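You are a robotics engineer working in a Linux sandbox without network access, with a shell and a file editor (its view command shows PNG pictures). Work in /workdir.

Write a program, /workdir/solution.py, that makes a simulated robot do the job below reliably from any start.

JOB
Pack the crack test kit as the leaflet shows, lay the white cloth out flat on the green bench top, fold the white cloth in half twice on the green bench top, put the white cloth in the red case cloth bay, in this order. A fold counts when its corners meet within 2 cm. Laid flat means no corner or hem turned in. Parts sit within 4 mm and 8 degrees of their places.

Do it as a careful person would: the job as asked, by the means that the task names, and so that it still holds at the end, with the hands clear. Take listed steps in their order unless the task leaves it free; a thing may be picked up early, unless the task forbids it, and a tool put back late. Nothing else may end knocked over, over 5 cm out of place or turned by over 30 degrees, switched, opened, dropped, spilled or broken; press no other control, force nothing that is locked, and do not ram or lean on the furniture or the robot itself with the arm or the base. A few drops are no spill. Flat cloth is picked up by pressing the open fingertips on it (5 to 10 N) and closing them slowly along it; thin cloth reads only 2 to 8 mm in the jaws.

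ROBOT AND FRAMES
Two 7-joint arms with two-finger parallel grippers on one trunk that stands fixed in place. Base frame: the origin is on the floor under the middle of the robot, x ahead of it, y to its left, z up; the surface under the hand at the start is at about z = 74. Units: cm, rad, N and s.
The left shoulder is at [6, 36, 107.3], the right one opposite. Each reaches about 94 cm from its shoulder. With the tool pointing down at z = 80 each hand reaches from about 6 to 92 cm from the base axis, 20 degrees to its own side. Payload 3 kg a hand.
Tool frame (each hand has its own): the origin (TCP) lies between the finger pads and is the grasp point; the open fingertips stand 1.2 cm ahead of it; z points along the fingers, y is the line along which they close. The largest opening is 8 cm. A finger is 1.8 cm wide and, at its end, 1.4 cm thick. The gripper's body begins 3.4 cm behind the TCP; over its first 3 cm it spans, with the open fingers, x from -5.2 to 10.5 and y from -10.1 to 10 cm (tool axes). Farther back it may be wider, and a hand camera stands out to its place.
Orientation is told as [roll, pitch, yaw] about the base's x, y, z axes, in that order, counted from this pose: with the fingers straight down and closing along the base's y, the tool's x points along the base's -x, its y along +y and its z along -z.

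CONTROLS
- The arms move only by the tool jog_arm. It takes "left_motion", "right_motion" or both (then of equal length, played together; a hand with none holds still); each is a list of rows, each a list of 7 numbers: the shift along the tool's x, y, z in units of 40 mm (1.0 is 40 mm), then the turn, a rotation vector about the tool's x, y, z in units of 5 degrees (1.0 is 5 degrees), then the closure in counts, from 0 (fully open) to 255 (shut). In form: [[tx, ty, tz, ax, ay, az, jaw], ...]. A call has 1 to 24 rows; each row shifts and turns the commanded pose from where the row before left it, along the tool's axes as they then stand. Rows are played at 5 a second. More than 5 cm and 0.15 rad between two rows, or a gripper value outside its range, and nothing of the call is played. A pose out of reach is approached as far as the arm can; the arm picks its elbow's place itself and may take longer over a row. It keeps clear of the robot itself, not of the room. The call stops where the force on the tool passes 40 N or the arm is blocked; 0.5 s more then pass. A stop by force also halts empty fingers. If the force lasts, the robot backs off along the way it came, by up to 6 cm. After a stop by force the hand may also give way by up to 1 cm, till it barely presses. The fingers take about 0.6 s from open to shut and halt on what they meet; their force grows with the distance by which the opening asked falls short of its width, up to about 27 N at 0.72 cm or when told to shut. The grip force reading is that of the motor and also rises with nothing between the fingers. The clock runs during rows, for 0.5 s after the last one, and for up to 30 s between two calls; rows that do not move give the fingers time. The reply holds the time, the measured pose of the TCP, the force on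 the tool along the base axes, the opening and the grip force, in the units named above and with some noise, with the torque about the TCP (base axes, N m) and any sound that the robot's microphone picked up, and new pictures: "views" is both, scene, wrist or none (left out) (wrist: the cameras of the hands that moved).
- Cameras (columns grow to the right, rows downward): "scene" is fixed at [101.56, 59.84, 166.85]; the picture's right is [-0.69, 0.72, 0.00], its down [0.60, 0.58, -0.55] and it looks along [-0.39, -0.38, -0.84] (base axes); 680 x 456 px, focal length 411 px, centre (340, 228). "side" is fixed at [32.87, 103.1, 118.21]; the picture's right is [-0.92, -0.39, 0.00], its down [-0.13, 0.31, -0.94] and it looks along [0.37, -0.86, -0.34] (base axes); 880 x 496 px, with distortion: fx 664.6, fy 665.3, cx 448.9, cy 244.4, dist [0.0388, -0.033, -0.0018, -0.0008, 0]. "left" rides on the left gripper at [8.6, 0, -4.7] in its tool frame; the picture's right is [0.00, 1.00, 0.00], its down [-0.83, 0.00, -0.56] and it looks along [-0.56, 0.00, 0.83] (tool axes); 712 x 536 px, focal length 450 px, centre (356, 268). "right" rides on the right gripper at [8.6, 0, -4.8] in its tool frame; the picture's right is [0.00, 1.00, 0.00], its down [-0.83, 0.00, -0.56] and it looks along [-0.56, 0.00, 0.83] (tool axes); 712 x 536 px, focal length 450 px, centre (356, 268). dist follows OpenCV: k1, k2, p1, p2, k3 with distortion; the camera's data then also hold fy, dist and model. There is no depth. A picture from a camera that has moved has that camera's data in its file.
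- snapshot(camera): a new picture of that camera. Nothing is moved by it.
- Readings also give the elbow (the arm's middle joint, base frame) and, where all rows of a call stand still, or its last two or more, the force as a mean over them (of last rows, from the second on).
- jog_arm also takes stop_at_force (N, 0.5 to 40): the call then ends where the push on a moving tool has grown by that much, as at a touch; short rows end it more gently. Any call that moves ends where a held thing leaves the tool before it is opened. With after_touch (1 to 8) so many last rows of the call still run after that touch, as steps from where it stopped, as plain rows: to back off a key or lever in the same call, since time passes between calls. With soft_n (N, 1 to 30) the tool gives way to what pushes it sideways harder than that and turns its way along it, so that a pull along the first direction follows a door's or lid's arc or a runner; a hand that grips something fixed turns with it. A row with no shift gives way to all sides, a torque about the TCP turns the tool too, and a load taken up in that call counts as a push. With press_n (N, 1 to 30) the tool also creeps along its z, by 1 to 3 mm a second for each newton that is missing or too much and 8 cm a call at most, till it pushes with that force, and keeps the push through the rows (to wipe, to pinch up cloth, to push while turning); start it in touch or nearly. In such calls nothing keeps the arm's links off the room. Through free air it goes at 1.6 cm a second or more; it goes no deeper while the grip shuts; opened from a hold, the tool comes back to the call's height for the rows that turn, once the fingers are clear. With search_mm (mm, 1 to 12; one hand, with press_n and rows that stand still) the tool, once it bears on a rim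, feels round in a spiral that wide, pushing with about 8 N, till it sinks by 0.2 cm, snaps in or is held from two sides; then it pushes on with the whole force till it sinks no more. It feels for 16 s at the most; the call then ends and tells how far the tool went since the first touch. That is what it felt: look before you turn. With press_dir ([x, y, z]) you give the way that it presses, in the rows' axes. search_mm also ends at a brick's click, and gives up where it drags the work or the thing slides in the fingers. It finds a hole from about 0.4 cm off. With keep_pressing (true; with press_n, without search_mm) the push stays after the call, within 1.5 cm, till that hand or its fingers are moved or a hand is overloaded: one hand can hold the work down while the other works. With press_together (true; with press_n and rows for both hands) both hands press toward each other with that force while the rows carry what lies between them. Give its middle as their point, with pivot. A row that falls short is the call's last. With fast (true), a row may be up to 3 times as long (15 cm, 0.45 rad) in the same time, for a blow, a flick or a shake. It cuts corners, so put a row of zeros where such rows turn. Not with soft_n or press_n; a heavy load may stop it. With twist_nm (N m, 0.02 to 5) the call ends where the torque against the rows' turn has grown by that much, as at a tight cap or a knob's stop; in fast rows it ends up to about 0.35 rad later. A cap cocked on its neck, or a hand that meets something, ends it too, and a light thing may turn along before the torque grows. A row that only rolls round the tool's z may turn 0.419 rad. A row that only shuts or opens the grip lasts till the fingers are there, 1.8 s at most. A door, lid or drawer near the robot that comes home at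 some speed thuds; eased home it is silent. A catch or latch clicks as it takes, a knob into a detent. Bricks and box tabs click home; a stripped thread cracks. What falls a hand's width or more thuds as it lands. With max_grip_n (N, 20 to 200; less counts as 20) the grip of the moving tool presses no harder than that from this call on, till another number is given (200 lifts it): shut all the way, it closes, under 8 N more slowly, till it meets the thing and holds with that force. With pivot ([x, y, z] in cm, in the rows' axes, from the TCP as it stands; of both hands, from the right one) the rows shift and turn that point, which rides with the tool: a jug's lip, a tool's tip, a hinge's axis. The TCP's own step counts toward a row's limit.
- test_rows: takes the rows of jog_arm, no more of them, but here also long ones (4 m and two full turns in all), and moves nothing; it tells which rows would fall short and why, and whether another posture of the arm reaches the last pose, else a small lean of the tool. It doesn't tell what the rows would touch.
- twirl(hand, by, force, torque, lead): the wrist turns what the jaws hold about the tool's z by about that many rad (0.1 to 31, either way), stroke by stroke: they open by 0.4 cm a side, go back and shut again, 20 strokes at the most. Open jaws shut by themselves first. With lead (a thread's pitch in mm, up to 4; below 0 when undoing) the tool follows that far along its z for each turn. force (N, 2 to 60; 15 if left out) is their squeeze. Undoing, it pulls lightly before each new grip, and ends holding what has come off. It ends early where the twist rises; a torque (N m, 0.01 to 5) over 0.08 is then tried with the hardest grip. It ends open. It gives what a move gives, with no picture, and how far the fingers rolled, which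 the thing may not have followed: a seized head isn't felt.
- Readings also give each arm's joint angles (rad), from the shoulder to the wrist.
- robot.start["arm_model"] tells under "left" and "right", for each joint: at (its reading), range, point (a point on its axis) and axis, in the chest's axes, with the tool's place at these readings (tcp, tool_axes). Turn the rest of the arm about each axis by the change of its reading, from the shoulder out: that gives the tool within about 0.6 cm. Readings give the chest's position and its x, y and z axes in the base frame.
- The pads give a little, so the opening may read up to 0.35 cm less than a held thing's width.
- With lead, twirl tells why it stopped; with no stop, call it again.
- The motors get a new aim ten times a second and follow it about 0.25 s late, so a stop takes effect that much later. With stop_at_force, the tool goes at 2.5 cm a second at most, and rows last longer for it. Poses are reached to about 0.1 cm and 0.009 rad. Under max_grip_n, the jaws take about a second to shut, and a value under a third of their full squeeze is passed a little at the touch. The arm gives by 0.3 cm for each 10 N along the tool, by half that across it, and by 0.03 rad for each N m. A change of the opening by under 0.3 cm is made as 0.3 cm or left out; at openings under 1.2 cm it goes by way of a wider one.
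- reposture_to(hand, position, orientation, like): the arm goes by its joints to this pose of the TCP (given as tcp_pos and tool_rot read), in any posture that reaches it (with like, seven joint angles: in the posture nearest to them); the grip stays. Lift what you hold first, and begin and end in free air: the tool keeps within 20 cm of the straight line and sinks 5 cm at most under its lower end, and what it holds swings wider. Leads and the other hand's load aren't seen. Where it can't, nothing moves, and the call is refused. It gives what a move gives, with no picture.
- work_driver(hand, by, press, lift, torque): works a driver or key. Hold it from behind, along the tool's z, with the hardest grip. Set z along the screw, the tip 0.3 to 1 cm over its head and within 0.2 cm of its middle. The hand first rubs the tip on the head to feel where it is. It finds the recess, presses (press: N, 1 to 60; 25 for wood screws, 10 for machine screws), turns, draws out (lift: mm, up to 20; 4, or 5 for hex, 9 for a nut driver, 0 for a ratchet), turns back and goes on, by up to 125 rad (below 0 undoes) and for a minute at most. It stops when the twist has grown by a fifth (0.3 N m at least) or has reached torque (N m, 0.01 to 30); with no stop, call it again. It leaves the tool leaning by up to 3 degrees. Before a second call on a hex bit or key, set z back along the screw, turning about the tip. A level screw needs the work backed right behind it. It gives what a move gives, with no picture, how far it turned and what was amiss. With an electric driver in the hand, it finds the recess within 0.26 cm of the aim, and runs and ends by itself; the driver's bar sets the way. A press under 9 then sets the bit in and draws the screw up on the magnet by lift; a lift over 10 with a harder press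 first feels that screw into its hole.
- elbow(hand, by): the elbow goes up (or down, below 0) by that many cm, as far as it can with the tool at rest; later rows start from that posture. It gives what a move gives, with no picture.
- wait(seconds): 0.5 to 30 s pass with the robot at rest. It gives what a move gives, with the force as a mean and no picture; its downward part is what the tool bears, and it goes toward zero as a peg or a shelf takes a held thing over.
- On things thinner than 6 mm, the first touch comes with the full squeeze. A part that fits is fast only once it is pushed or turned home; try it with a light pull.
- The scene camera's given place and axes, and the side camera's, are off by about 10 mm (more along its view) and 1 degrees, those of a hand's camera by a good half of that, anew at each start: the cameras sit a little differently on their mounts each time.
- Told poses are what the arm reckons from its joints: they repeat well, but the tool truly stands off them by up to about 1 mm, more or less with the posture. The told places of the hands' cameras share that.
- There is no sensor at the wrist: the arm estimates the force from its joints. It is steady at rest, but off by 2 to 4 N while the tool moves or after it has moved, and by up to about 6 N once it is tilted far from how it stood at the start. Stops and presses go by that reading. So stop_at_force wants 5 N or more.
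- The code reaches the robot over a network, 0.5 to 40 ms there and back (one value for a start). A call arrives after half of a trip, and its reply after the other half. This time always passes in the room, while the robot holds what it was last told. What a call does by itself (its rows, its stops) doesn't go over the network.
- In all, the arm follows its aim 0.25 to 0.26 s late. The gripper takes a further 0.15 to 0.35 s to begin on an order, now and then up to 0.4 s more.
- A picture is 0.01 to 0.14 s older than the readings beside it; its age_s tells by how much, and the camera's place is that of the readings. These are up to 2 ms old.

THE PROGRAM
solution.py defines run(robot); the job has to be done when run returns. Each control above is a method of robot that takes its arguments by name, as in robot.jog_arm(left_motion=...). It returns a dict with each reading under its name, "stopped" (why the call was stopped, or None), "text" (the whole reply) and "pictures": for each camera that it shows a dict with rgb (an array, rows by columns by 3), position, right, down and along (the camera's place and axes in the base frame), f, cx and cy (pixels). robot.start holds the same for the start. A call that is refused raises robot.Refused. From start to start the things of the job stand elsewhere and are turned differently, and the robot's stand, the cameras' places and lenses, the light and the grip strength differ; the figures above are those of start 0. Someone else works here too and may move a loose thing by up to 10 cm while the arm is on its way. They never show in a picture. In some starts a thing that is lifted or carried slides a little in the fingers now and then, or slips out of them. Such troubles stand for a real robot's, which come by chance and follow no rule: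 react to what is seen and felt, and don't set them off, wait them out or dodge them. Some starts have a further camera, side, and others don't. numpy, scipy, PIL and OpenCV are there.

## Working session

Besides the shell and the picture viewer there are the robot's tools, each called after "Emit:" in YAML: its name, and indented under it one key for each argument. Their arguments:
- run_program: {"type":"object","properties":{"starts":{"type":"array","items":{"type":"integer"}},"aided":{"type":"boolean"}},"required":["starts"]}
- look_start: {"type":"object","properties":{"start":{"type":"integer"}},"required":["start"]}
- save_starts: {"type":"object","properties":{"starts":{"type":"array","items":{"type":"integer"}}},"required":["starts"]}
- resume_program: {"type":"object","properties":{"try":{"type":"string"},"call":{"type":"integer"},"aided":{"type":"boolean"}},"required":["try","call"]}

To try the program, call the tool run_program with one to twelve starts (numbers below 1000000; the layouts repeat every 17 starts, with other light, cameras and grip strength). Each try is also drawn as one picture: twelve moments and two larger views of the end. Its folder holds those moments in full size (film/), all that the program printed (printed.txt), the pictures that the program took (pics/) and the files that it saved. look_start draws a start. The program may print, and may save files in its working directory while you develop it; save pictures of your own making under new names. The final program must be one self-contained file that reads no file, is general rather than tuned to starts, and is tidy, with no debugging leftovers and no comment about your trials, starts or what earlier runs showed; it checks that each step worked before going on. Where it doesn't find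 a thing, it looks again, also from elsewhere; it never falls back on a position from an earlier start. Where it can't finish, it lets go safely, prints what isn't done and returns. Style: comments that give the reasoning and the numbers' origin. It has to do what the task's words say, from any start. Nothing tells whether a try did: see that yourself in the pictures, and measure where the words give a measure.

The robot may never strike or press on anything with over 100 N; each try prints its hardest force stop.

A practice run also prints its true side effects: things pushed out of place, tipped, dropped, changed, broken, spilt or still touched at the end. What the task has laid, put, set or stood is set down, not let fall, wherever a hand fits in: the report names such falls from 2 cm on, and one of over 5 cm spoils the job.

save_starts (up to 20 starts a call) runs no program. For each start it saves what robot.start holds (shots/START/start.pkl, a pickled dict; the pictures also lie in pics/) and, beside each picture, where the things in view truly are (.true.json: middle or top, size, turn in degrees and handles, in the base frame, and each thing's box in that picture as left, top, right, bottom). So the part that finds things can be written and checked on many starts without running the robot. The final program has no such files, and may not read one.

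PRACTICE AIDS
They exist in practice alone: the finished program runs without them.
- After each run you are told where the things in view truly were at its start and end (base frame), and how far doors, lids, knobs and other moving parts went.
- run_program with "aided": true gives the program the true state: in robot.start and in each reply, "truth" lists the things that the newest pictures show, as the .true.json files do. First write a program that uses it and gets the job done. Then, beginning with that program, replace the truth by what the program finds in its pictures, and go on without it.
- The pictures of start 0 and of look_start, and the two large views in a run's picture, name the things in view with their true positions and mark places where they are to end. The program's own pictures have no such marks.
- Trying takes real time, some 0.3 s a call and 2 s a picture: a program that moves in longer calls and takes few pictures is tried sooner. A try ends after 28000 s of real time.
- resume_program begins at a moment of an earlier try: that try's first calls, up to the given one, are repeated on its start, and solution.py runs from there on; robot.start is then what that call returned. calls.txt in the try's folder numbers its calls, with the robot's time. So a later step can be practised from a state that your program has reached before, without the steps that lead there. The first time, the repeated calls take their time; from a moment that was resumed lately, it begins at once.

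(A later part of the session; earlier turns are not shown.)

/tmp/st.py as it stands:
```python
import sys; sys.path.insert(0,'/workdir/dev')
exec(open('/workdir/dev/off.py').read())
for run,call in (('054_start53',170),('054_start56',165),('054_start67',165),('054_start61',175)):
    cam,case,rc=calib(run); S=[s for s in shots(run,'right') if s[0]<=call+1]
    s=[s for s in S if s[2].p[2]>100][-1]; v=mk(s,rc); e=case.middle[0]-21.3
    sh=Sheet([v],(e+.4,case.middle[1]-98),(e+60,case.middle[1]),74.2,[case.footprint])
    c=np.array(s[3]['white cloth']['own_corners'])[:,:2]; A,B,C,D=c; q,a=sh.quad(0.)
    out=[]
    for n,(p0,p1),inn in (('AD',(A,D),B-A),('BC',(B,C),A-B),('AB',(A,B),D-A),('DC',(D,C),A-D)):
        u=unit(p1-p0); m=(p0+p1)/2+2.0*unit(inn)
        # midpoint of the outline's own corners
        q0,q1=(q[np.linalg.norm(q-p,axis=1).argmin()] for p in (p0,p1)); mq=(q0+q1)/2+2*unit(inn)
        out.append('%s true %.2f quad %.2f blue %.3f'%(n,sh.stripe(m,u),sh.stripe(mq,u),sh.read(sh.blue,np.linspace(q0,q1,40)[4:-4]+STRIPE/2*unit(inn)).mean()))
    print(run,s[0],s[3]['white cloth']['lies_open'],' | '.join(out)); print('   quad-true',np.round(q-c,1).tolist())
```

```bash
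cd /workdir && cat dev/m4_things.py dev/m5_place.py
```

```text
# ---------------------------------------------------------------- the kit

@dataclass(frozen=True)
class Kind:
    """A part as it stands. Sections are (from height, to height, radius, colour), the main one first;
    the brush is a block whose half width stands in for the radius. depth is how far below its top
    the TCP goes, and mark the radius of a round button or lens on that top."""
    name: str
    sections: tuple
    depth: float
    mark: float = 0.0
    half_length: float = 0.0

    @property
    def height(self):
        return max(section[1] for section in self.sections)

    @property
    def radius(self):
        return max(section[2] for section in self.sections)

    @property
    def width(self):
        """Between the fingers, which hold the top section."""
        return 2 * max(self.sections, key=lambda section: section[1])[2]


# In the leaflet's order. The sizes here and in Case were measured in the hand cameras' pictures.
KINDS = [Kind(colour + " can", ((0.72, 11.0, 2.6, colour), (11.67, 14.9, 2.42, colour)), 2.4) for colour in ("blue", "red", "white")]
KINDS += [Kind("torch", ((3.55, 11.07, 1.19, "yellow"), (0.0, 2.4, 1.57, "dark")), 2.4, mark=0.58),
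          Kind("magnifier", ((2.15, 4.55, 1.49, "glossy"), (0.0, 1.3, 1.81, "dark")), 1.15, mark=1.16),
          Kind("brush", ((1.95, 3.97, 1.26, "wood"),), 1.7, half_length=3.9)]


def circle(radius, z, angles):
    c, s = np.cos(angles), np.sin(angles)
    return np.c_[radius * c, radius * s, z + 0 * c], np.c_[-s, c, 0 * c]


def rectangle(half_x, half_y, z, count=12):
    corners = np.array([[1, 1, 1], [-1, 1, 1], [-1, -1, 1], [1, -1, 1]]) * [half_x, half_y, z]
    sides = np.roll(corners, -1, 0) - corners
    points = corners[:, None] + np.linspace(0.12, 0.88, count)[:, None] * sides[:, None]
    return points.reshape(-1, 3), np.repeat(unit(sides), count, 0)


def round_outline(kind, eye):
    """The outline of each section of a turned part, in the part's frame: two sides and two half rims."""
    bearing, distance = math.atan2(eye[1], eye[0]), math.hypot(eye[0], eye[1])
    curves = [(*circle(kind.mark, kind.height, np.arange(24) * math.pi / 12), UP, None, kind.mark > 0 and eye[2] > kind.height + 4)]
    for low, high, radius, colour in kind.sections:
        side, beside = math.acos(min(radius / max(distance, 0.1), 1)), distance > radius + 0.3
        middle, fan = UP * (low + high) / 2, np.linspace(-0.93, 0.93, 21)
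        for z, faces_eye in ((low, eye[2] < low), (high, eye[2] > high)):
            outer = z in (0, kind.height)
            if faces_eye:
                curves.append((*circle(radius, z, bearing + math.pi + (math.pi - side) * fan), middle, colour, outer))
            else:
                curves.append((*circle(radius, z, bearing + side * fan), middle, colour, beside and (outer or colour not in ("dark", "glossy"))))
        heights = np.linspace(low + 0.15, high - 0.15, 7 + 4 * round((high - low) / 3))
        for angle in (bearing - side, bearing + side):
            curves.append((circle(radius, heights, angle + 0 * heights)[0], UP, middle, colour, beside))
    return curves


def block_outline(kind, eye):
    """The outline of the brush's block: the edges between a face turned to the eye and one turned away."""
    low, high, half_width, colour = kind.sections[0]
    middle, half = UP * (low + high) / 2, np.array([kind.half_length, half_width, (high - low) / 2])
    curves = []
    for along, direction in enumerate(np.eye(3)):
        for signs in lattice([-1, 1], [-1, 1]):
            corner = np.insert(signs, along, 0)
            steps = np.linspace(-0.85, 0.85, (21, 13, 13)[along])[:, None] * direction
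            curves.append((middle + (corner + steps) * half, direction, middle, colour, (corner * (eye - middle) > half).sum() == 1))
    return curves


@dataclass(frozen=True)
class Part:
    """A part somewhere: the middle of its foot, its own axes (z from the foot to the top), and how
    deep it is sunk in a pocket."""
    kind: Kind
    foot: np.ndarray
    axes: np.ndarray
    sunk: float = 0.0

    @property
    def yaw(self):
        return math.atan2(self.axes[1, 0], self.axes[0, 0])

    @property
    def upright(self):
        return self.axes[2, 2] > 0.9

    @property
    def balls(self):
        """Centres of balls of the part's radius that fill it."""
        kind = self.kind
        ends = max(kind.half_length - 1, 0)
        local = lattice(np.linspace(-ends, ends, 1 + int(2 * ends)), [0], np.linspace(1, kind.height - 1, int(kind.height)))
        return self.foot + local @ self.axes.T

    @property
    def column(self):
        kind = self.kind
        if self.upright:
            half = (kind.half_length, kind.radius) if kind.half_length else (0.0, 0.0)
            return Column(self.foot[:2], self.foot[2] + kind.height, half, 0.0 if kind.half_length else kind.radius, self.yaw)
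        middle, size, angle = cv2.minAreaRect(self.balls[:, :2].astype(np.float32))
        return Column(np.array(middle), self.balls[:, 2].max() + kind.radius, tuple(np.array(size) / 2), kind.radius, math.radians(angle))

    def lookalikes(self):
        """Colours alone do not tell a lying can's cap from its foot, nor just where it ends."""
        if self.upright or self.kind.height < 12:
            return [self]
        along = self.axes[:, 2]
        reverse = replace(self, foot=self.foot + self.kind.height * along, axes=self.axes * [-1, 1, -1])
        return [replace(part, foot=part.foot + shift * along) for part in (self, reverse) for shift in (-1.2, 0, 1.2)]

    def corrected(self, x):
        return replace(self, foot=self.foot + x[:3], axes=Rotation.from_rotvec(x[3:]).as_matrix() @ self.axes)

    @property
    def frame(self):
        return self.foot, self.axes

    def own_edges(self, eye):
        edges = Edges.of((block_outline if self.kind.half_length else round_outline)(self.kind, (eye - self.foot) @ self.axes))
        return replace(edges, shown=edges.shown & (edges.points[:, 2] >= self.sunk))

    def fitted(self, views, spread=(0.5, 0.5, 0, 0, 0, 0.15), screens=(), reaches=(0.5, 0.25, 0.1)):
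        """The part where the pictures show it, and their support. By default it stays on its footing."""
        x, support = fit_edges(views, self.corrected, spread, reaches, screens)
        return self.corrected(x), support


def is_perched(brush, views, screens):
    """With one end on its pocket's rim the brush fits the pictures far better once its height and lean are left free."""
    seated, free = (brush.fitted(views, spread, screens, reaches)[1] for spread, reaches in (
        ((0.2, 0.2, 0, 0, 0, 0.05), (0.4, 0.2, 0.1)), ((0.3, 0.3, 0.5, 0.1, 0.1, 0.05), (0.8, 0.4, 0.2, 0.1))))
    return free > max(0.7, seated + 0.25)


def is_there(part, views, screens):
    """Whether the pictures show the part at its place: by its colour, by its edges (but a dark part
    has none against the foam), and in a pocket by the red floor being covered."""
    low, high, radius, colour = part.kind.sections[0]
    seen, support = part.fitted(views, (0.2, 0.2, 0, 0, 0, 0.05), screens, (0.4, 0.2, 0.1))
    outlined = support > 0.45 and np.linalg.norm(seen.foot - part.foot) < (0.6 if part.sunk else 1.2)
    if part.sunk and part.kind.half_length:
        outlined &= support > 0.6 and not is_perched(part, views, screens)
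    body = part.foot + lattice([0], [0], np.linspace(max(low, part.sunk) + 0.5, high - 0.3, 6)) @ part.axes.T
    floor = part.foot + circle(0.6 * radius, 0, np.arange(6) * math.pi / 3)[0]
    coloured, dark, red, green = agreement(views, lambda eye: [(colour, body), ("dark", floor), ("red", floor), ("bench", floor)])
    if part.sunk and colour == "glossy":
        return dark > 0.1 and red + green < 0.15
    return coloured > 0.3 and outlined and (not part.sunk or colour == "red" or red < 0.3)


def grounds(kind):
    """The colours of bench, case and foam, as far as the part stands out from them."""
    return [colour for colour in ("bench", "red", "dark") if all(colour != section[3] for section in kind.sections)]


def part_spots(kind, feet, axes, eye):
    """Spots on a part, by section, and spots 0.7 cm outside its outline, for many placings of it."""
    if kind.half_length:
        # Of the brush, the block, the brass tufts unless it stands on them, and spots 1.1 cm off its upright faces.
        vertical, lengthwise = axes[0, 2], [-3.0, -1.0, 1.0, 3.0]
        beside = [lattice([-5.0, 5.0], [-0.6, 0.6], [3.0]), lattice(lengthwise, [-2.4, 2.4], [3.0]), lattice(lengthwise, [0], [5.1])]
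        local = [("wood", lattice([-3.4, -1.2, 1.2, 3.4], [-0.8, 0.8], [2.5, 3.6]))]
        local += [("yellow", lattice(lengthwise, [-0.6, 0.6], [0.4, 1.0]))] if vertical[2] < 0.5 else []
        outside = [spots for spots, up in zip(beside, vertical) if abs(up) < 0.5]
    else:
        # A turned part is taken in axes whose x points away from the eye.
        along, sight = axes[..., 2], feet - eye
        away = unit(sight - dot(sight, along)[:, None] * along) * np.where(dot(sight, along) < 0, 1, -1)[:, None]
        axes = np.stack([away, np.cross(along, away), along], -1)
        local = [(colour, lattice([0], [-0.6 * radius, 0, 0.6 * radius], np.linspace(low + 0.4, high - 0.3, 4)))
                 for low, high, radius, colour in kind.sections]
        outside = [lattice([0], [-radius - 0.7, radius + 0.7], [low, high]) for low, high, radius, _ in kind.sections]
        outside += [circle(kind.width / 2 + 0.7, kind.height + 0.3, np.array([-0.7, 0, 0.7]))[0],
                    circle(-kind.radius - 0.7, -0.3, np.array([-0.7, 0, 0.7]))[0]]
    local += [(colour, np.vstack(outside)) for colour in grounds(kind)]
    return [(colour, feet[:, None] + points @ axes.transpose(0, 2, 1)) for colour, points in local]


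def search_part(kind, views, places, attitude, others):
    """The best supported placing of a part, in that attitude and turned any way, with its main section
    over one of the places (points on the surface that bears it)."""
    (low, high, _, colour), (resting, height, period) = kind.sections[0], attitude
    middles = places + UP * height
    middles = middles[agreement(views, lambda eye: [(colour, middles[:, None])])[0] > 0.3]
    for other in others:
        middles = middles[other.column.distance(middles * [1, 1, 0]) > 1.0]
    all_axes = np.repeat([turn_z(yaw) @ resting for yaw in np.arange(0, period, 0.15)], len(middles), axis=0)
    feet = np.resize(middles, (len(all_axes), 3)) - all_axes[:, :, 2] * (low + high) / 2
    scores = np.zeros(len(feet))
    for first in range(0, len(feet), 20000):
        some = slice(first, first + 20000)
        inside, outside = np.split(agreement(views, lambda eye: part_spots(kind, feet[some], all_axes[some], eye)), [-len(grounds(kind))])
        scores[some] = (inside[0] + inside.mean(0)) / 2 * (0.25 + 0.75 * np.minimum(outside.sum(0), 1))
    found = [(None, 0.0)]
    while len(found) < 7 and scores.max(initial=0) > 0.3 and found[-1][1] < 0.8:
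        best = scores.argmax()
        guess = Part(kind, feet[best], all_axes[best])
        part, support = max((option.fitted(views, screens=others, reaches=(0.8, 0.5, 0.35, 0.2, 0.1)) for option in guess.lookalikes()),
                            key=lambda fit: fit[1])
        found.append((part, math.sqrt(support * scores[best])))
        scores[np.linalg.norm(feet - feet[best], axis=1) < 0.7] = 0
    return max(found, key=lambda option: option[1])


def attitudes(kind):
    """The ways in which a part can rest, standing first: its axes, the height of its main section's
    middle, and the turn after which it looks the same again."""
    low, high, radius, _ = kind.sections[0]
    # A part with a wide foot lies with its top a little low.
    sag = 0.0 if kind.radius - kind.width / 2 < 0.25 else math.atan2(kind.radius - kind.width / 2, kind.height - kind.sections[1][1])
    ways = [((0, 0, 0), (low + high) / 2, math.pi if kind.half_length else 0.1),
            ((-math.pi / 2 - sag, 0, 0), (kind.radius + radius) / 2, 2 * math.pi)]
    if kind.half_length:
        ways += [((0, math.pi / 2, 0), kind.half_length, 2 * math.pi), ((math.pi, 0, 0), (high - low) / 2, math.pi)]
    return [(Rotation.from_rotvec(turn).as_matrix(), height, period) for turn, height, period in ways]


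@dataclass(frozen=True)
class Case:
    """The case, with the can pockets along its far wall and the small pockets along its right wall."""
    middle: np.ndarray
    yaw: float

    FLOOR, CAN_FOAM, LOW_FOAM, WALL = 74.4, 78.0, 76.4, 78.8
    CAN_POCKETS = [(12.0, -8.55), (12.0, 0.95), (12.0, 10.45)]
    TAGS = [(8.16, y) for _, y in CAN_POCKETS]
    SMALL_POCKETS = {"torch": (4.2, -11.37), "magnifier": (-2.0, -11.37), "brush": (-10.79, -11.37)}
    BAY, BAY_HALF = (-4.5, 3.85), (11.7, 11.35)

    def xy(self, local):
        return self.middle + np.asarray(local) @ turn_z(self.yaw)[:2, :2].T

    def corrected(self, x):
        return Case(self.middle + x[:2], self.yaw + x[2])

    @property
    def columns(self):
        boxes = [((side * 16.35, 0), self.WALL, (0.15, 15.5)) for side in (-1, 1)]
        boxes += [((0, side * 15.35), self.WALL, (16.5, 0.15)) for side in (-1, 1)]
        boxes += [((11.8, 0), self.CAN_FOAM, (4.6, 15.3)), ((-4.6, -11.4), self.LOW_FOAM, (11.7, 3.9))]
        return [Column(self.xy(middle), top, half, 0.0, self.yaw) for middle, top, half in boxes]

    @property
    def footprint(self):
        return Column(self.middle, self.WALL, (16.5, 15.5), 0.0, self.yaw)

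    @property
    def frame(self):
        return at(self.middle, 0), turn_z(self.yaw)

    def own_edges(self, eye):
        """The rims of the pockets and the borders of the tags."""
        around = np.linspace(0, 2 * math.pi, 40, endpoint=False)
        shapes = [circle(2.7, self.CAN_FOAM, around)] * 3 + [rectangle(0.575, 2.225, self.CAN_FOAM, 8)] * 3
        shapes += [circle(1.7, self.LOW_FOAM, around), circle(1.95, self.LOW_FOAM, around), rectangle(4.1, 1.4, self.LOW_FOAM)]
        middles = self.CAN_POCKETS + self.TAGS + list(self.SMALL_POCKETS.values())
        return Edges.of([(points + at(xy, 0), tangents, at(xy, points[0, 2]), None, True) for (points, tangents), xy in zip(shapes, middles)])

    def fitted(self, views, screens=(), reaches=(0.4, 0.2, 0.1)):
        x, support = fit_edges(views, self.corrected, (0.3, 0.3, 0.01), reaches, screens)
        return self.corrected(x), support


def search_flat(views, groups, middles, yaws):
    """The best place and turn of a thing, given by groups of coloured spots in its own frame.
    The score is the least of the groups' agreements, with their mean to break ties."""
    best = []
    for yaw in yaws:
        shares = agreement(views, lambda eye: [(colour, np.c_[middles, 0 * middles[:, 0]][:, None] + points @ turn_z(yaw).T)
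                                               for colour, points in groups])
        scores = (shares.min(0) + shares.mean(0)) / 2
        best.append((middles[scores.argmax()], yaw, scores.max()))
    return max(best, key=lambda option: option[2])


def search_case(views, near=None):
    """By the red bay, the foam on two sides of it, the bench around it and the red top of the wall."""
    groups = [("red", lattice([-13, -5, 5.5], [-5, 4, 12], [Case.FLOOR])),
              ("dark", np.vstack([lattice([8.5, 15], [-13.5, -3.8, 5.7, 14], [Case.CAN_FOAM]),
                                  lattice([-14, -6, 1], [-14.2, -8.5], [Case.LOW_FOAM])])),
              ("bench", rectangle(18.3, 17.3, 76.5, 5)[0])]
    if near is None:
        near = Case(*search_flat(views, groups, lattice(np.arange(30, 90, 1.5), np.arange(-10, 70, 1.5)), np.arange(-0.6, 0.61, 0.1))[:2])
    groups.append(("red", rectangle(16.35, 15.35, Case.WALL, 8)[0]))
    middles = near.middle + lattice(np.arange(-3, 3.1, 0.25), np.arange(-3, 3.1, 0.25))
    found = Case(*search_flat(views, groups, middles, near.yaw + np.arange(-0.1, 0.11, 0.02))[:2])
    return found.fitted(views, reaches=(0.8, 0.5, 0.3, 0.2))


def calibrate(views, case, case_spread, screens):
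    """Fits the camera's mount, and the case's place as far as case_spread lets it. Views from several
    headings tell the two apart. It begins from where each view alone shows the case."""
    camera, spread = views[0].camera, np.r_[case_spread, [0.5] * 3, [0.01] * 3]
    points = case.own_edges(None).points
    seen = [(view, view.project(origin + points @ axes.T)) for view in views for origin, axes in [search_case([view], case)[0].frame]]

    def misses(x):
        origin, axes = case.corrected(x * spread).frame
        return np.concatenate([(view.project(origin + points @ axes.T, camera.mount + (x * spread)[3:]) - pixels).ravel() / 20
                               for view, pixels in seen] + [x])

    x = least_squares(misses, np.zeros(9), loss="soft_l1", f_scale=0.2).x * spread
    case, mount = case.corrected(x), camera.mount + x[3:]
    # The two arms' reckonings differ by 1 to 2 mm. Unless the case may give that much, the mount is fitted 1 cm off.
    for give in (0.0, 1.0):
        spread[:3] = np.maximum(spread[:3], give * np.array([0.15, 0.15, 0.004]))
        x, support = fit_edges(views, case.corrected, spread, (0.6, 0.4, 0.25, 0.15, 0.1), screens, mount=lambda x: mount + x[3:])
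        case, mount = case.corrected(x), mount + x[3:]
    if support > 0.6:
        camera.mount = mount
    return case, support


def search_leaflet(views, case):
    """The leaflet's board (42 cm wide, 26.5 high, leaning back 13.5 cm) as a stair of obstacles.
    It is found by the white margin along its foot and its right side, from the corner between them."""
    foot, slope = lattice([0.0], np.linspace(0.7, 30, 10), [BENCH_Z]), np.array([13.5, 0, 26.5])
    side = at((0, 0), BENCH_Z) + np.linspace(0.03, 0.4, 6)[:, None] * slope
    groups = [("white", foot + 0.02 * slope), ("bench", foot - [0.6, 0, 0]), ("white", side + [0, 0.5, 0]), ("bench", side - [0, 0.7, 0])]
    corners = case.middle + lattice(np.arange(8, 35, 0.4), np.arange(-38, 5, 0.4))
    corner, yaw, score = search_flat(views, groups, corners, np.arange(-0.24, 0.25, 0.03))
    steps = [Column(corner + turn_z(yaw)[:2, :2] @ [9.65 + 1.35 * i, 21], BENCH_Z + 5.3 * (i + 1), (9.65 - 1.35 * i, 21), 0.0, yaw)
             for i in range(5)]
    return steps, score


def search_near_edge(views, case):
    """The x at which the green begins, on the robot's side of the case."""
    xs, ys = np.arange(10, case.middle[0] - 16, 0.1), case.middle[1] + np.arange(-70, 25, 2.0)
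    line = lattice(xs, ys, [BENCH_Z]).reshape(len(xs), -1, 3)
    on, off = agreement(views, lambda eye: [("bench", line + [0.25, 0, 0]), ("bench", line - [0.25, 0, 0])])
    return xs[np.argmax(ndimage.uniform_filter1d(on - off, 5))], (on - off).max()


# ---------------------------------------------------------------- the workplace

PARKED = {"left": Pose(np.array([36.0, 52.0, 110.0])), "right": Pose(np.array([36.0, -52.0, 110.0]))}
# The joints there with the elbow up; the arms are mirror images, so one list does for both.
PARKED_JOINTS = [-0.49, -0.85, 0.0, 2.6, 0.0, 1.4, -0.49]
# Where the hand camera looks, from the case's middle, and with which heading.
CASE_VIEWS = [((4, -2), 1.2), ((4, -2), -0.2), ((4, -4), -1.6), ((10, -6), -3.0)]
PART_VIEWS = [((15, -32), -3.3), ((-8, -32), -3.1), ((0, -32), -1.5)]
FURTHER_VIEWS = [[((0, -5), -1.0), ((12, -22), -0.3), ((-5, -48), -1.0)], [((18, -45), -0.6), ((-5, 20), 0.0), ((-8, -25), 0.3)]]
# The shares of a thing's edges that must show for it to count as found, and for a doubtful fit to be believed.
FOUND, SURE = 0.5, 0.75
# Until the parts are found, anything as tall as a can may stand anywhere.
ANYWHERE = [Column(np.array([65.0, 0.0]), BENCH_Z + 15.5, (45.0, 80.0))]


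class Workplace:
    """The robot, and what it has seen of the bench."""

    def __init__(self, robot):
        self.robot, self.arms = robot, Arms(robot)
        self.cameras = {hand: Camera() for hand in HANDS}
        self.case, self.near_edge, self.pockets = None, None, {}
        self.parts, self.overview = {}, []
        self.leaflet = []
        self.unknown = ANYWHERE
        self.doing = 0

    def obstacles(self, without=None):
        parts = [part.column for name, part in self.parts.items() if name != without]
        return parts + self.leaflet + self.unknown + (self.case.columns if self.case else [])

    def travel(self, hand, goal, load=None, without=None, margin=3.0):
        """Takes a hand to a pose through free air. Returns why it stopped, or None."""
        return self.arms.move(hand, *route(hand, self.arms.aim[hand], goal, self.obstacles(without), load, margin), turn=0.145)

    def park(self, hand):
        arms = self.arms
        stuck = np.linalg.norm(arms.aim[hand].p - PARKED[hand].p) > 3 and self.travel(hand, PARKED[hand])
        if stuck:
            arms.move(hand, arms.aim[hand].at_height(PARKED[hand].p[2]))
        if stuck or arms.twist(hand) > 0.4:
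            arms.reposture(hand, PARKED[hand], PARKED_JOINTS)

    def go(self, hand, goal):
        """The same for an empty hand that works alone; the other one makes way first."""
        self.park(OTHER[hand])
        stopped = FELL_SHORT if self.arms.twist(hand) > 1.25 else self.travel(hand, goal)
        if stopped != FELL_SHORT:
            return stopped
        self.park(hand)
        return self.travel(hand, goal)

    def look(self, hand):
        picture = self.robot.snapshot(camera=hand)["pictures"][hand]
        return View(picture, self.cameras[hand], self.arms.measured(hand).but(gap=self.arms.width(hand)))

    def look_at(self, hand, xy, distance, yaw):
        poses = [looking(hand, xy, distance + farther, yaw) for farther in (0, 4, 8, 12)]
        self.go(hand, poses[np.argmax(np.minimum(Postures(hand, poses).clearance(self.obstacles()), 3.0))])
        return self.look(hand)

    def find_case(self):
        """Finds the case, and calibrates the left camera on it. Returns the views."""
        for xy in [(50, 26), (62, 26), (50, 10), (50, 42), (55, -5)]:
            views = [self.look_at("left", xy, 48, 0.0)]
            case, support = search_case(views)
            if support > 0.35:
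                views += [self.look_at("left", case.xy(offset), 39, yaw) for offset, yaw in CASE_VIEWS]
                case, support = calibrate(views, case, (1.0, 1.0, 0.05), self.parts.values())
                if support > 0.6:
                    self.case = case
                    return views
        raise Unfinished("the case is not to be seen")

    def follow_case(self):
        """Finds the case again, as it may have been moved; what is packed has gone along. Returns the views."""
        views = [self.look_at("left", self.case.xy((2, -2)), 44, yaw) for yaw in (0.0, -1.0)]
        case, support = self.case.fitted(views, self.parts.values())
        if support < 0.6:
            case, support = search_case(views)
        if support < 0.4:
            raise Unfinished("the case is not to be seen")
        self.case = case
        self.parts = {name: self.home(part.kind) if part.sunk else part for name, part in self.parts.items()}
        return views

    def calibrate_right_camera(self):
        for distance in (44, 50):
            views = [self.look_at("right", self.case.xy((3, -5)), distance, yaw) for yaw in (0.4, 1.4)]
            if calibrate(views, self.case, (0, 0, 0), self.parts.values())[1] > 0.85:
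                return

    def survey(self):
        """Finds everything but the cloth."""
        views = self.find_case()
        self.read_tags(views)
        self.leaflet = search_leaflet(views, self.case)[0]
        self.calibrate_right_camera()
        self.find_parts(KINDS)
        self.leaflet, score = search_leaflet(views + self.overview, self.case)
        if score < FOUND:
            self.leaflet = [Column(self.case.xy((32, 4)), BENCH_Z + 26.5, (12.0, 30.0))]
        self.near_edge, score = search_near_edge(views + self.overview, self.case)
        if score < FOUND:
            raise Unfinished("the bench's near edge is not to be seen")

    def read_tags(self, views):
        """Each can belongs in the pocket that is tagged with its colour."""
        spots = np.array([at(self.case.xy(tag), Case.CAN_FOAM) for tag in Case.TAGS])[:, None] + lattice([0], [-1, 0, 1], [0])
        colours = ("blue", "red", "white")
        shares = agreement(views, lambda eye: [(colour, spots) for colour in colours])
        self.pockets = {colour + " can": Case.CAN_POCKETS[share.argmax()] for colour, share in zip(colours, shares)}
        if len(set(self.pockets.values())) < 3:
            raise Unfinished("the pockets' tags cannot be told apart")
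        self.pockets.update(Case.SMALL_POCKETS)

    def home(self, kind):
        """The part as it is to sit in its pocket."""
        pocket = self.pockets[kind.name]
        rim = Case.CAN_FOAM if pocket in Case.CAN_POCKETS else Case.LOW_FOAM
        return Part(kind, at(self.case.xy(pocket), Case.FLOOR), turn_z(self.case.yaw), rim - Case.FLOOR)

    def others(self, kind):
        return [part for name, part in self.parts.items() if name != kind.name]

    def resting_places(self):
        """Points, 0.4 cm apart, of the bench and of the case's floor and foam."""
        xy = self.case.middle + lattice(np.arange(-22, 41, 0.4), np.arange(-70, 36, 0.4))
        places = np.c_[xy, np.full(len(xy), BENCH_Z)]
        places[self.case.footprint.distance(places) < 0, 2] = Case.FLOOR
        for foam in self.case.columns[-2:]:
            places[foam.distance(places) < 0, 2] = foam.top
        return places

    def find_parts(self, kinds):
        """Finds these parts, on the bench at first, then in the case too and from further places."""
        for kind in kinds:
            self.parts.pop(kind.name, None)
        self.overview, self.unknown, places = [], ANYWHERE, self.resting_places()
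        for round_, spots in enumerate([PART_VIEWS] + FURTHER_VIEWS):
            self.overview += [self.look_at("left", self.case.xy(offset), 48, yaw) for offset, yaw in spots]
            for kind in kinds:
                if kind.name not in self.parts:
                    self._find_part(kind, places if round_ else places[places[:, 2] == BENCH_Z], round_ > 0)
            if len(self.parts) == len(KINDS):
                self.unknown = []
                return
        raise Unfinished("not to be seen: " + ", ".join(kind.name for kind in kinds if kind.name not in self.parts))

    def _find_part(self, kind, places, thorough):
        best = None, 0.0
        for attitude in attitudes(kind):
            if best[1] < 0.8:
                best = max(best, search_part(kind, self.overview, places, attitude, self.others(kind)), key=lambda found: found[1])
        if best[1] > (FOUND if thorough else 0.65):
            self.parts[kind.name] = best[0]
```

```bash
cd /workdir && cat dev/m6_pack.py; cat tools/ed.py tools/st.py tools/shot.py dev/logs.py dev/off.py
```

```text
# ---------------------------------------------------------------- packing

# How much wider than a part the fingers open to come down over it.
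ROOM = 1.6


def rated(w, hand, kind, poses):
    """Those of the poses on a part that the arm can take up and rise from, each with its cost."""
    postures = Postures(hand, poses)
    clearance = postures.clearance([other.column for other in w.others(kind)] + w.leaflet)
    usable = (postures.spare > 0) & (Postures(hand, [q.moved(UP * 12) for q in poses]).spare > 0)
    usable &= (postures.clearance(w.case.columns) > 0.1) & (clearance > 0.3)
    return [(3 * max(0, 2 - room) ** 2 + 0.3 * abs(q.yaw - bearing_of(q.p - SHOULDER[hand])), q)
            for q, room, ok in zip(poses, clearance, usable) if ok]


def grasps(w, hand, part, tilt, gap):
    """The usable hand poses on a part, with their cost. tilt is the fingers' tilt when the part stands."""
    kind = part.kind
    # The gripper's body begins 3.4 cm behind the TCP; the part's upper rim stays 0.3 cm short of it.
    depth = min(kind.depth - 0.5 * abs(math.sin(tilt)), (3.1 - max(kind.width / 2, min(kind.half_length, 2.4)) * abs(math.sin(tilt))) / math.cos(tilt))
    p = part.foot + part.axes[:, 2] * (kind.height - depth)
    if not part.upright:
        # A lying part is taken with the hand leaning over its top, so that a forward swing stands it up.
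        yaws = math.atan2(part.axes[1, 2], part.axes[0, 2]) + 2 * math.pi * np.arange(-1, 2)
        tilt, p = max(tilt - math.pi / 2, -0.8), p + UP * max(1.75 - kind.width / 2, 0)
    elif kind.half_length:
        yaws = part.yaw + math.pi * np.arange(-2, 3)
    else:
        yaws = np.arange(-4.1, 4.1, 0.2)
    # In a pocket the fingertips stay above the foam.
    p[2] = max(p[2], part.foot[2] + part.sunk + 0.35 + FINGERTIP * math.cos(tilt) + 0.9 * abs(math.sin(tilt)))
    return rated(w, hand, kind, [Pose(p, yaw, tilt, gap=gap) for yaw in yaws])


def plan_transfer(w, hand, part, goal):
    """The cheapest (cost, pose to take the part, pose to put it at the goal), or None.
    Tilt costs, since it lowers the wrist and the camera toward the other parts."""
    best = None
    # A squat part rights itself from a small lean, so it needs less than the whole quarter turn.
    stand_up = np.arange(0.55 if part.kind.height < 5 else 0.8, 1.3, 0.1)
    for tilt in sorted(np.arange(-3, 7) * 0.15, key=abs) if part.upright else stand_up:
        if best and 2 * abs(tilt) > best[0]:
            break
        takes, puts = grasps(w, hand, part, tilt, part.kind.width + ROOM), grasps(w, hand, goal, tilt, part.kind.width + 0.8)
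        options = [(a + b + 0.3 * abs(take.yaw - put.yaw) + 2 * abs(tilt) + 0.3 * (tilt < 0), take, put) for a, take in takes for b, put in puts]
        best = min(options + ([best] if best else []), key=lambda option: option[0], default=None)
    return best


def free_spot(w, kind):
    """The part standing on bare bench beside the case, well away from the others."""
    spots = np.array([at(w.case.xy(xy), BENCH_Z) for xy in lattice(np.arange(-12, 13, 2.0), np.arange(-42, -23, 2.0))])
    around = np.vstack([circle(radius, 0, np.arange(12) * math.pi / 6)[0] for radius in (2, 4.5)])
    bare = agreement(w.overview, lambda eye: [("bench", spots[:, None] + around)])[0]
    room = np.min([column.distance(spots) for column in w.obstacles(kind.name)], axis=0)
    merit = np.minimum(room, 12) + 30 * bare - 0.15 * np.linalg.norm(spots[:, :2] - w.case.xy((-2, -30)), axis=1)
    return Part(kind, spots[merit.argmax()], np.eye(3))


def carried_along(part, before, after):
    """The part after the frame (origin, axes) that holds it has moved."""
    turn = after[1] @ before[1].T
    return replace(part, foot=after[0] + turn @ (part.foot - before[0]), axes=turn @ part.axes, sunk=0.0)


def find_in_fingers(view, expected, gain, may_swing):
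    """The held part in the picture, and its support. It may have slid down, or, taken lying, swung
    between the pads; that is believed only where the support is better by the given gain."""
    hand, fit = view.hand_pose, lambda part: part.fitted([view], (0.15, 0.15, 0.3, 0.01, 0.01, 0.03), reaches=(0.4, 0.2, 0.1))
    unmoved, support = fit(expected)
    if support < 0.85:
        guesses = [replace(expected, foot=expected.foot - UP * slide) for slide in (0.8, 1.5, 2.2, 2.9) if slide < expected.kind.depth + 1]
        guesses += [carried_along(expected, (hand.p, np.eye(3)), (hand.p, Rotation.from_rotvec(swing * hand.axes[:, 1]).as_matrix()))
                    for swing in (-0.45, -0.3, -0.15, 0.15, 0.3, 0.45) if may_swing]
        moved, its_support = max(map(fit, guesses), key=lambda found: found[1])
        if its_support > max(support + gain, FOUND if may_swing else SURE) and (may_swing or np.linalg.norm((moved.foot - expected.foot)[:2]) < 0.6):
            return moved, its_support
    return unmoved, support


def let_go(w, hand, gap):
    """Opens the fingers and draws them straight up."""
    w.arms.set_gap(hand, min(gap, 8.0))
    w.arms.move(hand, w.arms.aim[hand].moved(UP * 6), step=2)


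def take(w, hand, part, grasp):
    """Takes the part, looking at it twice on the way down. Returns it as held and that view, or None."""
    arms, kind, width = w.arms, part.kind, grasp.gap - ROOM
    hover = grasp.moved(UP * 6).but(gap=8.0)
    if w.go(hand, hover):
        return None
    seen, support = part.fitted([w.look(hand)], screens=w.others(kind), reaches=(1.0, 0.5, 0.25, 0.1))
    if support < FOUND or np.linalg.norm(seen.foot - part.foot) > 1.3:
        return None
    w.parts[kind.name] = seen
    if kind.half_length or not part.upright:
        turn = seen.axes @ part.axes.T
        grasp = grasp.but(p=seen.foot + turn @ (grasp.p - part.foot), yaw=grasp.yaw + bearing_of(turn[:, 0]))
    else:
        grasp = grasp.moved(seen.foot - part.foot)
    if arms.move(hand, grasp.moved(UP * 4.5), grasp, step=1.5, stop_at_force=8):
        arms.move(hand, hover)
        return None
    again, support = seen.fitted([w.look(hand)], (0.3, 0.3, 0, 0, 0, 0), w.others(kind), (0.4, 0.2, 0.1))
    if support < 0.3 or np.linalg.norm(again.foot - seen.foot) > 0.6:
        arms.move(hand, hover)
        return None
    arms.set_gap(hand, 0.0)
    down = arms.measured(hand)
    if abs(arms.width(hand) - width) < 0.5 and not arms.move(hand, grasp.but(gap=0.0).moved(UP * (3 + part.sunk)), step=1):
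        view = w.look(hand)
        expected = carried_along(seen, (down.p, down.axes), (view.hand_pose.p, view.hand_pose.axes))
        held, support = find_in_fingers(view, expected, 0.1, not part.upright)
        if support > 0.3 and (not part.upright or np.linalg.norm(held.foot - expected.foot) < 0.7):
            return held, view
    # It is not held as it should be: it goes back down before the fingers open.
    if arms.width(hand) > 1:
        arms.move(hand, grasp.but(gap=0.0), step=0.25, stop_at_force=6)
    let_go(w, hand, width + 2.5)
    return None


def pose_for(held, hand_pose, foot, pose):
    """The pose, turned as given, that brings the held part's foot there."""
    return pose.but(p=foot - pose.axes @ hand_pose.axes.T @ (held.foot - hand_pose.p), gap=0.0)


# A pocket leaves a part 0.1 to 0.15 cm of play. Where it meets the rim, it is tried in rings around the aim.
TRIAL_OFFSETS = [np.zeros(3)] + [at(radius * heading(math.pi + 2 * math.pi * step / count), 0)
                                 for radius, count in ((0.22, 6), (0.45, 9)) for step in sorted(range(count), key=lambda i: min(i, count - i))]


def lower_into(w, hand, held, hand_pose, goal, put):
    """Lowers the held part from above the goal. Returns whether it went in."""
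    arms = w.arms
    seated = pose_for(held, hand_pose, goal.foot, put).p[2]
    # Down to the floor, or as far as the fingertips may go.
    lowest, over = max(seated - 0.3, put.p[2] - 0.1 if goal.sunk else 0.0), seated + goal.sunk + 0.5
    for offset in TRIAL_OFFSETS:
        arms.move(hand, pose_for(held, hand_pose, goal.foot + offset, put).at_height(over), step=1.2, stop_at_force=6)
        # The joints stick by about 0.1 cm, which is all the play there is, so the readings close the loop.
        for _ in range(3):
            now = arms.measured(hand)
            error = at(pose_for(held, hand_pose, goal.foot + offset, now).p - now.p, 0)
            if np.linalg.norm(error) < 0.06:
                break
            arms.move(hand, arms.aim[hand].moved(0.7 * error))
        arms.move(hand, arms.aim[hand].at_height(lowest), step=0.25, stop_at_force=6)
        # A part that has slid a little in the fingers reaches the floor early.
        reached = arms.measured(hand).p[2]
        if not goal.sunk or reached < max(seated + 1.4, lowest + 0.25):
            return True
        over = reached + 0.6
        arms.move(hand, arms.aim[hand].at_height(over))
        if arms.width(hand) < 1:
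            break
    return False


def transfer(w, hand, part, goal, grasp, put):
    """Takes the part and sets it at the goal. Returns whether it is seen there afterwards."""
    arms, kind = w.arms, part.kind
    taken = take(w, hand, part, grasp)
    if not taken:
        return False
    held, view = taken
    for _ in range(4):
        pose = view.hand_pose
        # The hand makes up for how the part leans or is turned in it.
        own = carried_along(held, (pose.p, pose.axes), (pose.p, put.axes))
        lean = math.atan2(own.axes[:2, 2] @ heading(put.yaw), own.axes[2, 2])
        put = put.but(tilt=put.tilt + lean * (abs(lean) > 0.03 and kind.height > 5),
                      yaw=put.yaw + wrap(goal.yaw - own.yaw, math.pi) * bool(kind.half_length))
        # 3 cm over the rim the pocket shows in front of the part, and a slide does no harm.
        over = pose_for(held, pose, goal.foot + UP * (goal.sunk + 3), put)
        corners = np.vstack([rectangle(max(kind.half_length, kind.radius), kind.radius, z, 3)[0] for z in (0, kind.height / 2)])
        load = (held.foot + corners @ held.axes.T - pose.p) @ pose.axes
        stopped = w.travel(hand, over, load, without=kind.name)
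        if arms.width(hand) < 1:
            let_go(w, hand, 8.0)
            return False
        if stopped:
            arms.move(hand, arms.aim[hand].moved(UP * 4))
        before, view = view, w.look(hand)
        held = carried_along(held, before.frame(), view.frame())
        seen, support = find_in_fingers(view, held, 0.15, not part.upright)
        slipped = np.linalg.norm(seen.foot - held.foot) > 0.9 and support > (SURE if part.upright else FOUND)
        if slipped:
            held = seen
        if stopped or slipped:
            continue
        if goal.sunk:
            case, support = w.case.fitted([view], w.others(kind) + [held])
            if support < 0.4:
                break
            if support > 0.7:
                goal = replace(goal, foot=at(case.xy(w.pockets[kind.name]), Case.FLOOR))
        if lower_into(w, hand, held, view.hand_pose, goal, put):
            let_go(w, hand, kind.width + 0.8)
            w.parts[kind.name] = goal
            return is_there(goal, [w.look(hand)], w.others(kind))
    # It does not go in, or the case is not where it was: the part is stood on the bench again.
    spot, put = free_spot(w, kind), put.but(gap=0.0)
    w.travel(hand, pose_for(held, view.hand_pose, spot.foot + UP * 3, put), load, without=kind.name)
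    lower_into(w, hand, held, view.hand_pose, spot, put)
    let_go(w, hand, kind.width + ROOM)
    w.parts[kind.name] = spot
    w.follow_case()
    return False


def plan_quarter_turn(w, brush, spot):
    """A fallen brush is too long to be taken by its ends, so it is righted by quarter turns about the pads'
    axis, the hand swinging from an eighth one way to an eighth the other: it is stood on its end, then laid
    on its bristles. It is held 1.9 cm off its middle, for the camera to clear the bench at the forward tilt.
    Returns the cheapest (cost, hand, pose to take it, pose to put it over the spot, the brush there), or None."""
    kind, (length, _, top) = brush.kind, brush.axes.T
    if abs(length[2]) > 0.7:
        ways, tilt, height = [(-top, UP)], math.pi / 4, kind.height - 1.0
    else:
        ways, tilt, height = [(length, length), (-length, -length)], -math.pi / 4, kind.half_length + 1.9
    on_side, options = abs(brush.axes[2, 1]) > 0.7, []
    middle, width = (brush.foot + top * kind.height / 2, kind.height) if on_side else (brush.foot + top * (kind.height - 1.0), kind.width)
    # At such a tilt the fingertips' corners are 1.5 cm below the TCP.
    middle[2] += max(0.0, 1.75 - (kind.radius if on_side else 1.0)) * (tilt < 0)
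    for hand in HANDS:
        takes = [Pose(middle + 1.9 * off, bearing_of(ahead) + turns * 2 * math.pi, tilt, gap=width + ROOM) for ahead, off in ways for turns in (-1, 0, 1)]
        puts = [Pose(at(spot, BENCH_Z + height), yaw, -tilt, gap=width + ROOM) for yaw in np.arange(-3.0, 3.1, 0.3)]
        for a, take in rated(w, hand, kind, takes):
            options += [(a + b + 0.3 * abs(take.yaw - put.yaw), hand, take, put, carried_along(brush, (take.p, take.axes), (put.p, put.axes)))
                        for b, put in rated(w, hand, kind, puts)]
    feasible = (option for option in sorted(options, key=lambda option: option[0]) if option[-1].upright or plan_quarter_turn(w, option[-1], spot))
    return next(feasible, None)


def turn_brush(w, brush):
    """Gives the fallen brush a quarter turn, or, where no hand can, slides it clear under the fingertips."""
    arms, kind, spot = w.arms, brush.kind, free_spot(w, brush.kind).foot
    plan = plan_quarter_turn(w, brush, spot[:2])
    if plan:
        _, hand, grasp, put, turned = plan
        if take(w, hand, brush, grasp):
            w.travel(hand, put.moved(UP * 3).but(gap=0.0), (brush.balls - grasp.p) @ grasp.axes, without=kind.name, margin=4.0)
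            arms.move(hand, put.moved(-UP * 0.3).but(gap=0.0), step=0.25, stop_at_force=6)
            let_go(w, hand, put.gap + 1)
            w.parts[kind.name] = turned
        return
    rub_brush(w, brush, [7 * unit(spot[:2] - brush.column.middle)])


def rub_brush(w, brush, shifts):
    """Sets the shut fingers on the brush and takes them through these level shifts."""
    top = at(brush.column.middle, brush.column.top + FINGERTIP)
    poses = [Pose(top, yaw, gap=0.0) for yaw in np.arange(-3.0, 3.1, 0.2)]
    options = [(cost, hand, pose) for hand in HANDS for cost, pose in rated(w, hand, brush.kind, poses)]
    if not options:
        raise Unfinished("no hand can get at the brush")
    arms, (_, hand, pose) = w.arms, min(options, key=lambda option: option[0])
    if not w.go(hand, pose.moved(UP * 3)):
        arms.move(hand, pose.moved(-UP), step=0.25, stop_at_force=6)
        arms.move(hand, *(arms.aim[hand].moved(at(shift, 0)) for shift in shifts), step=0.4, press_n=6)
        arms.move(hand, arms.aim[hand].moved(UP * 6))


def find_again(w, kind):
    """After a mishap a part may be near where it was last, in its pocket, or anywhere else."""
    def look(part):
        return [w.look_at("left", part.foot[:2], 36, yaw) for yaw in (-0.3, -1.5)]

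    last, home, others = w.parts[kind.name], w.home(kind), w.others(kind)
    for part in [last, home] if last.upright and not last.sunk else [home]:
        views = look(part)
        if not part.sunk:
            part = part.fitted(views, screens=others, reaches=(1.0, 0.5, 0.25, 0.1))[0]
        elif kind.half_length and is_perched(part, views, others):
            # It drops in when it is rubbed to and fro along its pocket.
            rub_brush(w, part, np.outer([1.0, -1.0, 0.0], heading(part.yaw)))
            views = look(part)
        if is_there(part, views, others):
            w.parts[kind.name] = part
            return
    w.find_parts([part.kind for part in w.parts.values() if not part.sunk or part.kind == kind])


def pack_part(w, kind):
    for _ in range(12):
        part, goal, hand = w.parts[kind.name], w.home(kind), "left"
        if part.sunk:
            return
        if kind.half_length and not part.upright:
            turn_brush(w, part)
            find_again(w, kind)
            continue
        plan = plan_transfer(w, hand, part, goal) if part.upright else None
        if not plan or plan[0] > 5:
            # From an awkward place, or lying, it is first stood where the left hand can take it well.
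            spot = free_spot(w, kind)
            relays = [(plan_transfer(w, either, part, spot), either) for either in HANDS]
            relays = [(relay[0], relay, either) for relay, either in relays if relay and (not plan or relay[0] < plan[0] - 2)]
            if relays and (not part.upright or np.linalg.norm(spot.foot - part.foot) > 4):
                (_, plan, hand), goal = min(relays, key=lambda relay: relay[0]), spot
        if not plan:
            raise Unfinished(f"no hand can get at the {kind.name}")
        if not transfer(w, hand, part, goal, *plan[1:]):
            find_again(w, kind)
    raise Unfinished(f"the {kind.name} is not in its pocket")


def is_gone(part, view):
    """Whether the picture shows bare bench where the part should be."""
    low, high, *_ = part.kind.sections[0]
    spots = part.foot + np.outer(np.linspace(low + 0.5, high - 0.5, 5), part.axes[:, 2])
    return view.read(view.project(spots), "bench").mean() > 0.5


def pack(w):
    for _ in range(3):
        for kind in KINDS:
            loose = [part for part in w.parts.values() if not part.sunk]
            if 0 < len(loose) < len(KINDS):
                # Someone may have moved a part meanwhile.
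                view = w.look_at("left", np.mean([part.foot[:2] for part in loose], axis=0), 46, -1.3)
                if any(is_gone(part, view) for part in loose):
                    w.find_parts([part.kind for part in loose])
            pack_part(w, kind)
        views = w.follow_case()
        for kind in KINDS:
            if not is_there(w.home(kind), views, w.others(kind)):
                find_again(w, kind)
        if all(part.sunk for part in w.parts.values()):
            return
    raise Unfinished("the parts do not stay in their pockets")
def sub(f,a,b,n=1):
    f=f if '/' in f else __import__('glob').glob('/workdir/dev/%s*.py'%f)[0]
    s=open(f).read(); assert s.count(a)>=1,(f,a); open(f,'w').write(s.replace(a,b) if n==0 else s.replace(a,b,n))
def between(f,a,b,new):
    f=f if '/' in f else __import__('glob').glob('/workdir/dev/%s*.py'%f)[0]
    s=open(f).read(); i=s.index(a); j=s.index(b,i) if b else len(s); open(f,'w').write(s[:i]+new+s[j:])
"""st.py run: corners relative to the mean at each stage"""
import sys,glob,re,ast,numpy as np
run=sys.argv[1]; only=sys.argv[2].split(',') if len(sys.argv)>2 else None
def stages(d):
    out=[]
    for l in open(d+'/notes.txt'):
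        m=re.match(r'\[(\d+) .*?\] CLOTH (.*?) \S+ (\[\[.*\]\])',l)
        if m: out.append((m[2],int(m[1]),np.array(ast.literal_eval(m[3]))))
        m=re.match(r'\[(\d+) .*?\] (widths?|VAR|aims) (.*)',l)
        if m: out.append((m[2],int(m[1]),m[3]))
    return out
f=lambda v:'('+' '.join('%4.1f'%x for x in v)+')'
if __name__=='__main__':
  for d in sorted(glob.glob('/workdir/runs/%s_start*'%run)):
    if only and d.split('start')[1] not in only: continue
    S=stages(d); print(d.split('start')[1], open(d+'/printed.txt').read().strip().split('\n')[-1][:11]); fold=1
    for tag,n,c in S:
        if tag.startswith('width'): print('     w',c,end='')
        if isinstance(c,str) or tag in('seen','flat','pinched','turned'): continue
        A,B,C,D=c
        if fold==1 and tag in('hanging','strip'): print('  %3d %-9s A-D'%(n,tag),f(A-D),'B-C',f(B-C),end='\n' if tag=='strip' else '')
        elif fold==2 and tag=='before': print('  %3d %-9s A-D'%(n,tag),f(A-D),'B-C',f(B-C),'len %.1f %.1f'%(np.linalg.norm(A-B),np.linalg.norm(D-C)),end='')
        elif fold==2:
            m=c.mean(0); R=np.eye(3)
            if tag.startswith('bay') or tag=='dropped': R=np.array([[0,1,0],[-1,0,0],[0,0,1]])
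            print(('\n' if tag=='hanging' else '')+'  %3d %-10s'%(n,tag),' '.join(k+f((R@(c[i]-m))[[2,1] if tag=='hanging' else [0,1]]) for k,i in zip('ADCB',(0,3,2,1))),'%.1f'%max(np.linalg.norm((a-b)[:3]) for a in c for b in c),end='\n' if tag!='bay pinch' else '')
        if tag=='strip': fold=2
"""shot.py out cols scale run:call ... -> montage of the pictures of these calls, prints cloth truth"""
import sys; sys.path.insert(0,'/workdir/dev')
from logs import *
out,cols,scale=sys.argv[1],int(sys.argv[2]),float(sys.argv[3]); ims=[]; cache={}
for a in sys.argv[4:]:
    r,cs=a.split(':')
    if r not in cache: cache[r]=load(os.path.basename(glob.glob('/workdir/runs/'+r.replace('_','_start'))[0]))
    L=cache[r]
    for c in cs.split(','):
        i=int(c)
        while i>0 and not L[i][2]['pictures']: i-=1
        for p in L[i][2]['pictures'].values():
            im=cv2.resize(cv2.imread(p['file']),(int(712*scale),int(536*scale)),interpolation=cv2.INTER_AREA); cv2.putText(im,'%s:%d'%(r,i),(3,14),0,.5,(0,255,255),1); ims.append(im)
        if os.environ.get('T'):
            for t in L[i][2].get('truth') or []:
                if t['name'].endswith(os.environ['T']): print(r,i,t.get('own_corners') or t['centre'],t.get('lies_open',t.get('tilt')),t.get('top_z',''))
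ims+=[ims[0]*0]*(-len(ims)%cols)
cv2.imwrite(out,np.vstack([np.hstack(ims[i:i+cols]) for i in range(0,len(ims),cols)]))
import pickle,glob,cv2,numpy as np,os
def load(run):
    L=pickle.load(open(f'/workdir/runs/{run}/log.pkl','rb'))
    F=sorted(glob.glob(f'/workdir/runs/{run}/pics/*.png'),key=lambda f:int(os.path.basename(f).split('_')[0]))
    F0=[f for f in F if os.path.basename(f).startswith('000_')]; F=[f for f in F if f not in F0]
    for i,(n,k,e) in enumerate(L):
        for c,p in e['pictures'].items():
            if i==0: p['file']=([f for f in F0 if f.endswith(f'_{c}.png')]+[None])[0]
            else:
                j=next(j for j,f in enumerate(F) if f.endswith(f'_{c}.png')); p['file']=F.pop(j)
    return L
def pic(p): return dict(p,rgb=cv2.imread(p['file'])[...,::-1].copy())
import sys,glob,time; sys.path.insert(0,'/workdir/dev'); sys.path.insert(0,'/workdir/tools')
from logs import load,pic
from mont import mont
for f in sorted(glob.glob('/workdir/dev/m[0-9]*_*.py')): exec(compile(open(f).read(),f,'exec'))
np.set_printoptions(precision=2,suppress=True,linewidth=170)
def shots(run,h='left'):
    """(index, picture, hand pose, truth) for each picture of that hand"""
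    L=load(run); out=[]; last=None
    for i,(n,k,e) in enumerate(L):
        if h+'_tcp_pos' in e: last=e
        if h in e['pictures'] and e['pictures'][h].get('file'):
            r,p,y=last[h+'_tool_rot']
            out.append((i,e['pictures'][h],Pose(np.array(last[h+'_tcp_pos']),y,-p,r,last[h+'_width']),{t['name']:t for t in e.get('truth',[])}))
    return out
def mk(s,cam): return View(pic(s[1]),cam,s[2])
PAL=dict(bench=(0,130,0),red=(0,0,255),blue=(255,0,0),yellow=(0,255,255),wood=(0,110,200),white=(255,255,255),dark=(110,110,110))
def classes(v):
    im=np.zeros(v.sharp.shape,np.float32)
    for c,col in PAL.items():
        m=v.map(c)[...,None]; im=im*(1-m)+m*np.float32(col)
    return im.astype(np.uint8)
def bgr(v): return v.picture['rgb'][...,::-1].copy()

def draw(im,v,P,shown=None,col=(0,255,255),mount=None):
    uv=v.project(P,mount)
    for i,q in enumerate(uv):
        if (shown is None or shown[i]) and abs(q).max()<3000: cv2.circle(im,(int(q[0]*16),int(q[1]*16)),16,col,-1,cv2.LINE_AA,4)
    return im
NAMES={'blue can':'blue cleaner can','red can':'red dye can','white can':'white developer can','torch':'inspection torch','magnifier':'stand magnifier','brush':'brass block brush'}
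def mounts(run):
    import re
    for l in open(f'/workdir/runs/{run}/notes.txt'):
        if 'mounts' in l: return [np.array(m.split(),float) for m in re.findall(r'\[([^\]]*)\]',l)[1:]]
def calib(run):
    """left camera, case: calibrated offline from the first five views (cached)"""
    import pickle,os
    f=f'/tmp/cal_{run}.pkl'; S=shots(run); cam=Camera(); V=[mk(x,cam) for x in S[1:6]]
    if not os.path.exists(f):
        case,_=calibrate(V,search_case(V[:1])[0],(1,1,.05),()); m=cam.mount
        R=shots(run,'right'); rc=Camera()
        if len(R)>2: calibrate([mk(x,rc) for x in R[1:3]],case,(0,0,0),())
        pickle.dump((m,case.middle,case.yaw,rc.mount,rc.bench),open(f,'wb'))
    m,c,y,rm,rb=pickle.load(open(f,'rb')); cam.mount=m; rc=Camera(); rc.mount=rm; rc.bench=rb
    return cam,Case(c,y),rc
def tpart(k,t): return Part(k,np.array(t['centre'])-UP*t['size'][2]/2,turn_z(math.radians(t['yaw']+90)))
def overlay(v,p,im=None,col=(0,255,255)):
    E=p.own_edges(v.eye).placed(*p.frame); return draw(bgr(v) if im is None else im,v,E.points,E.shown,col)
```

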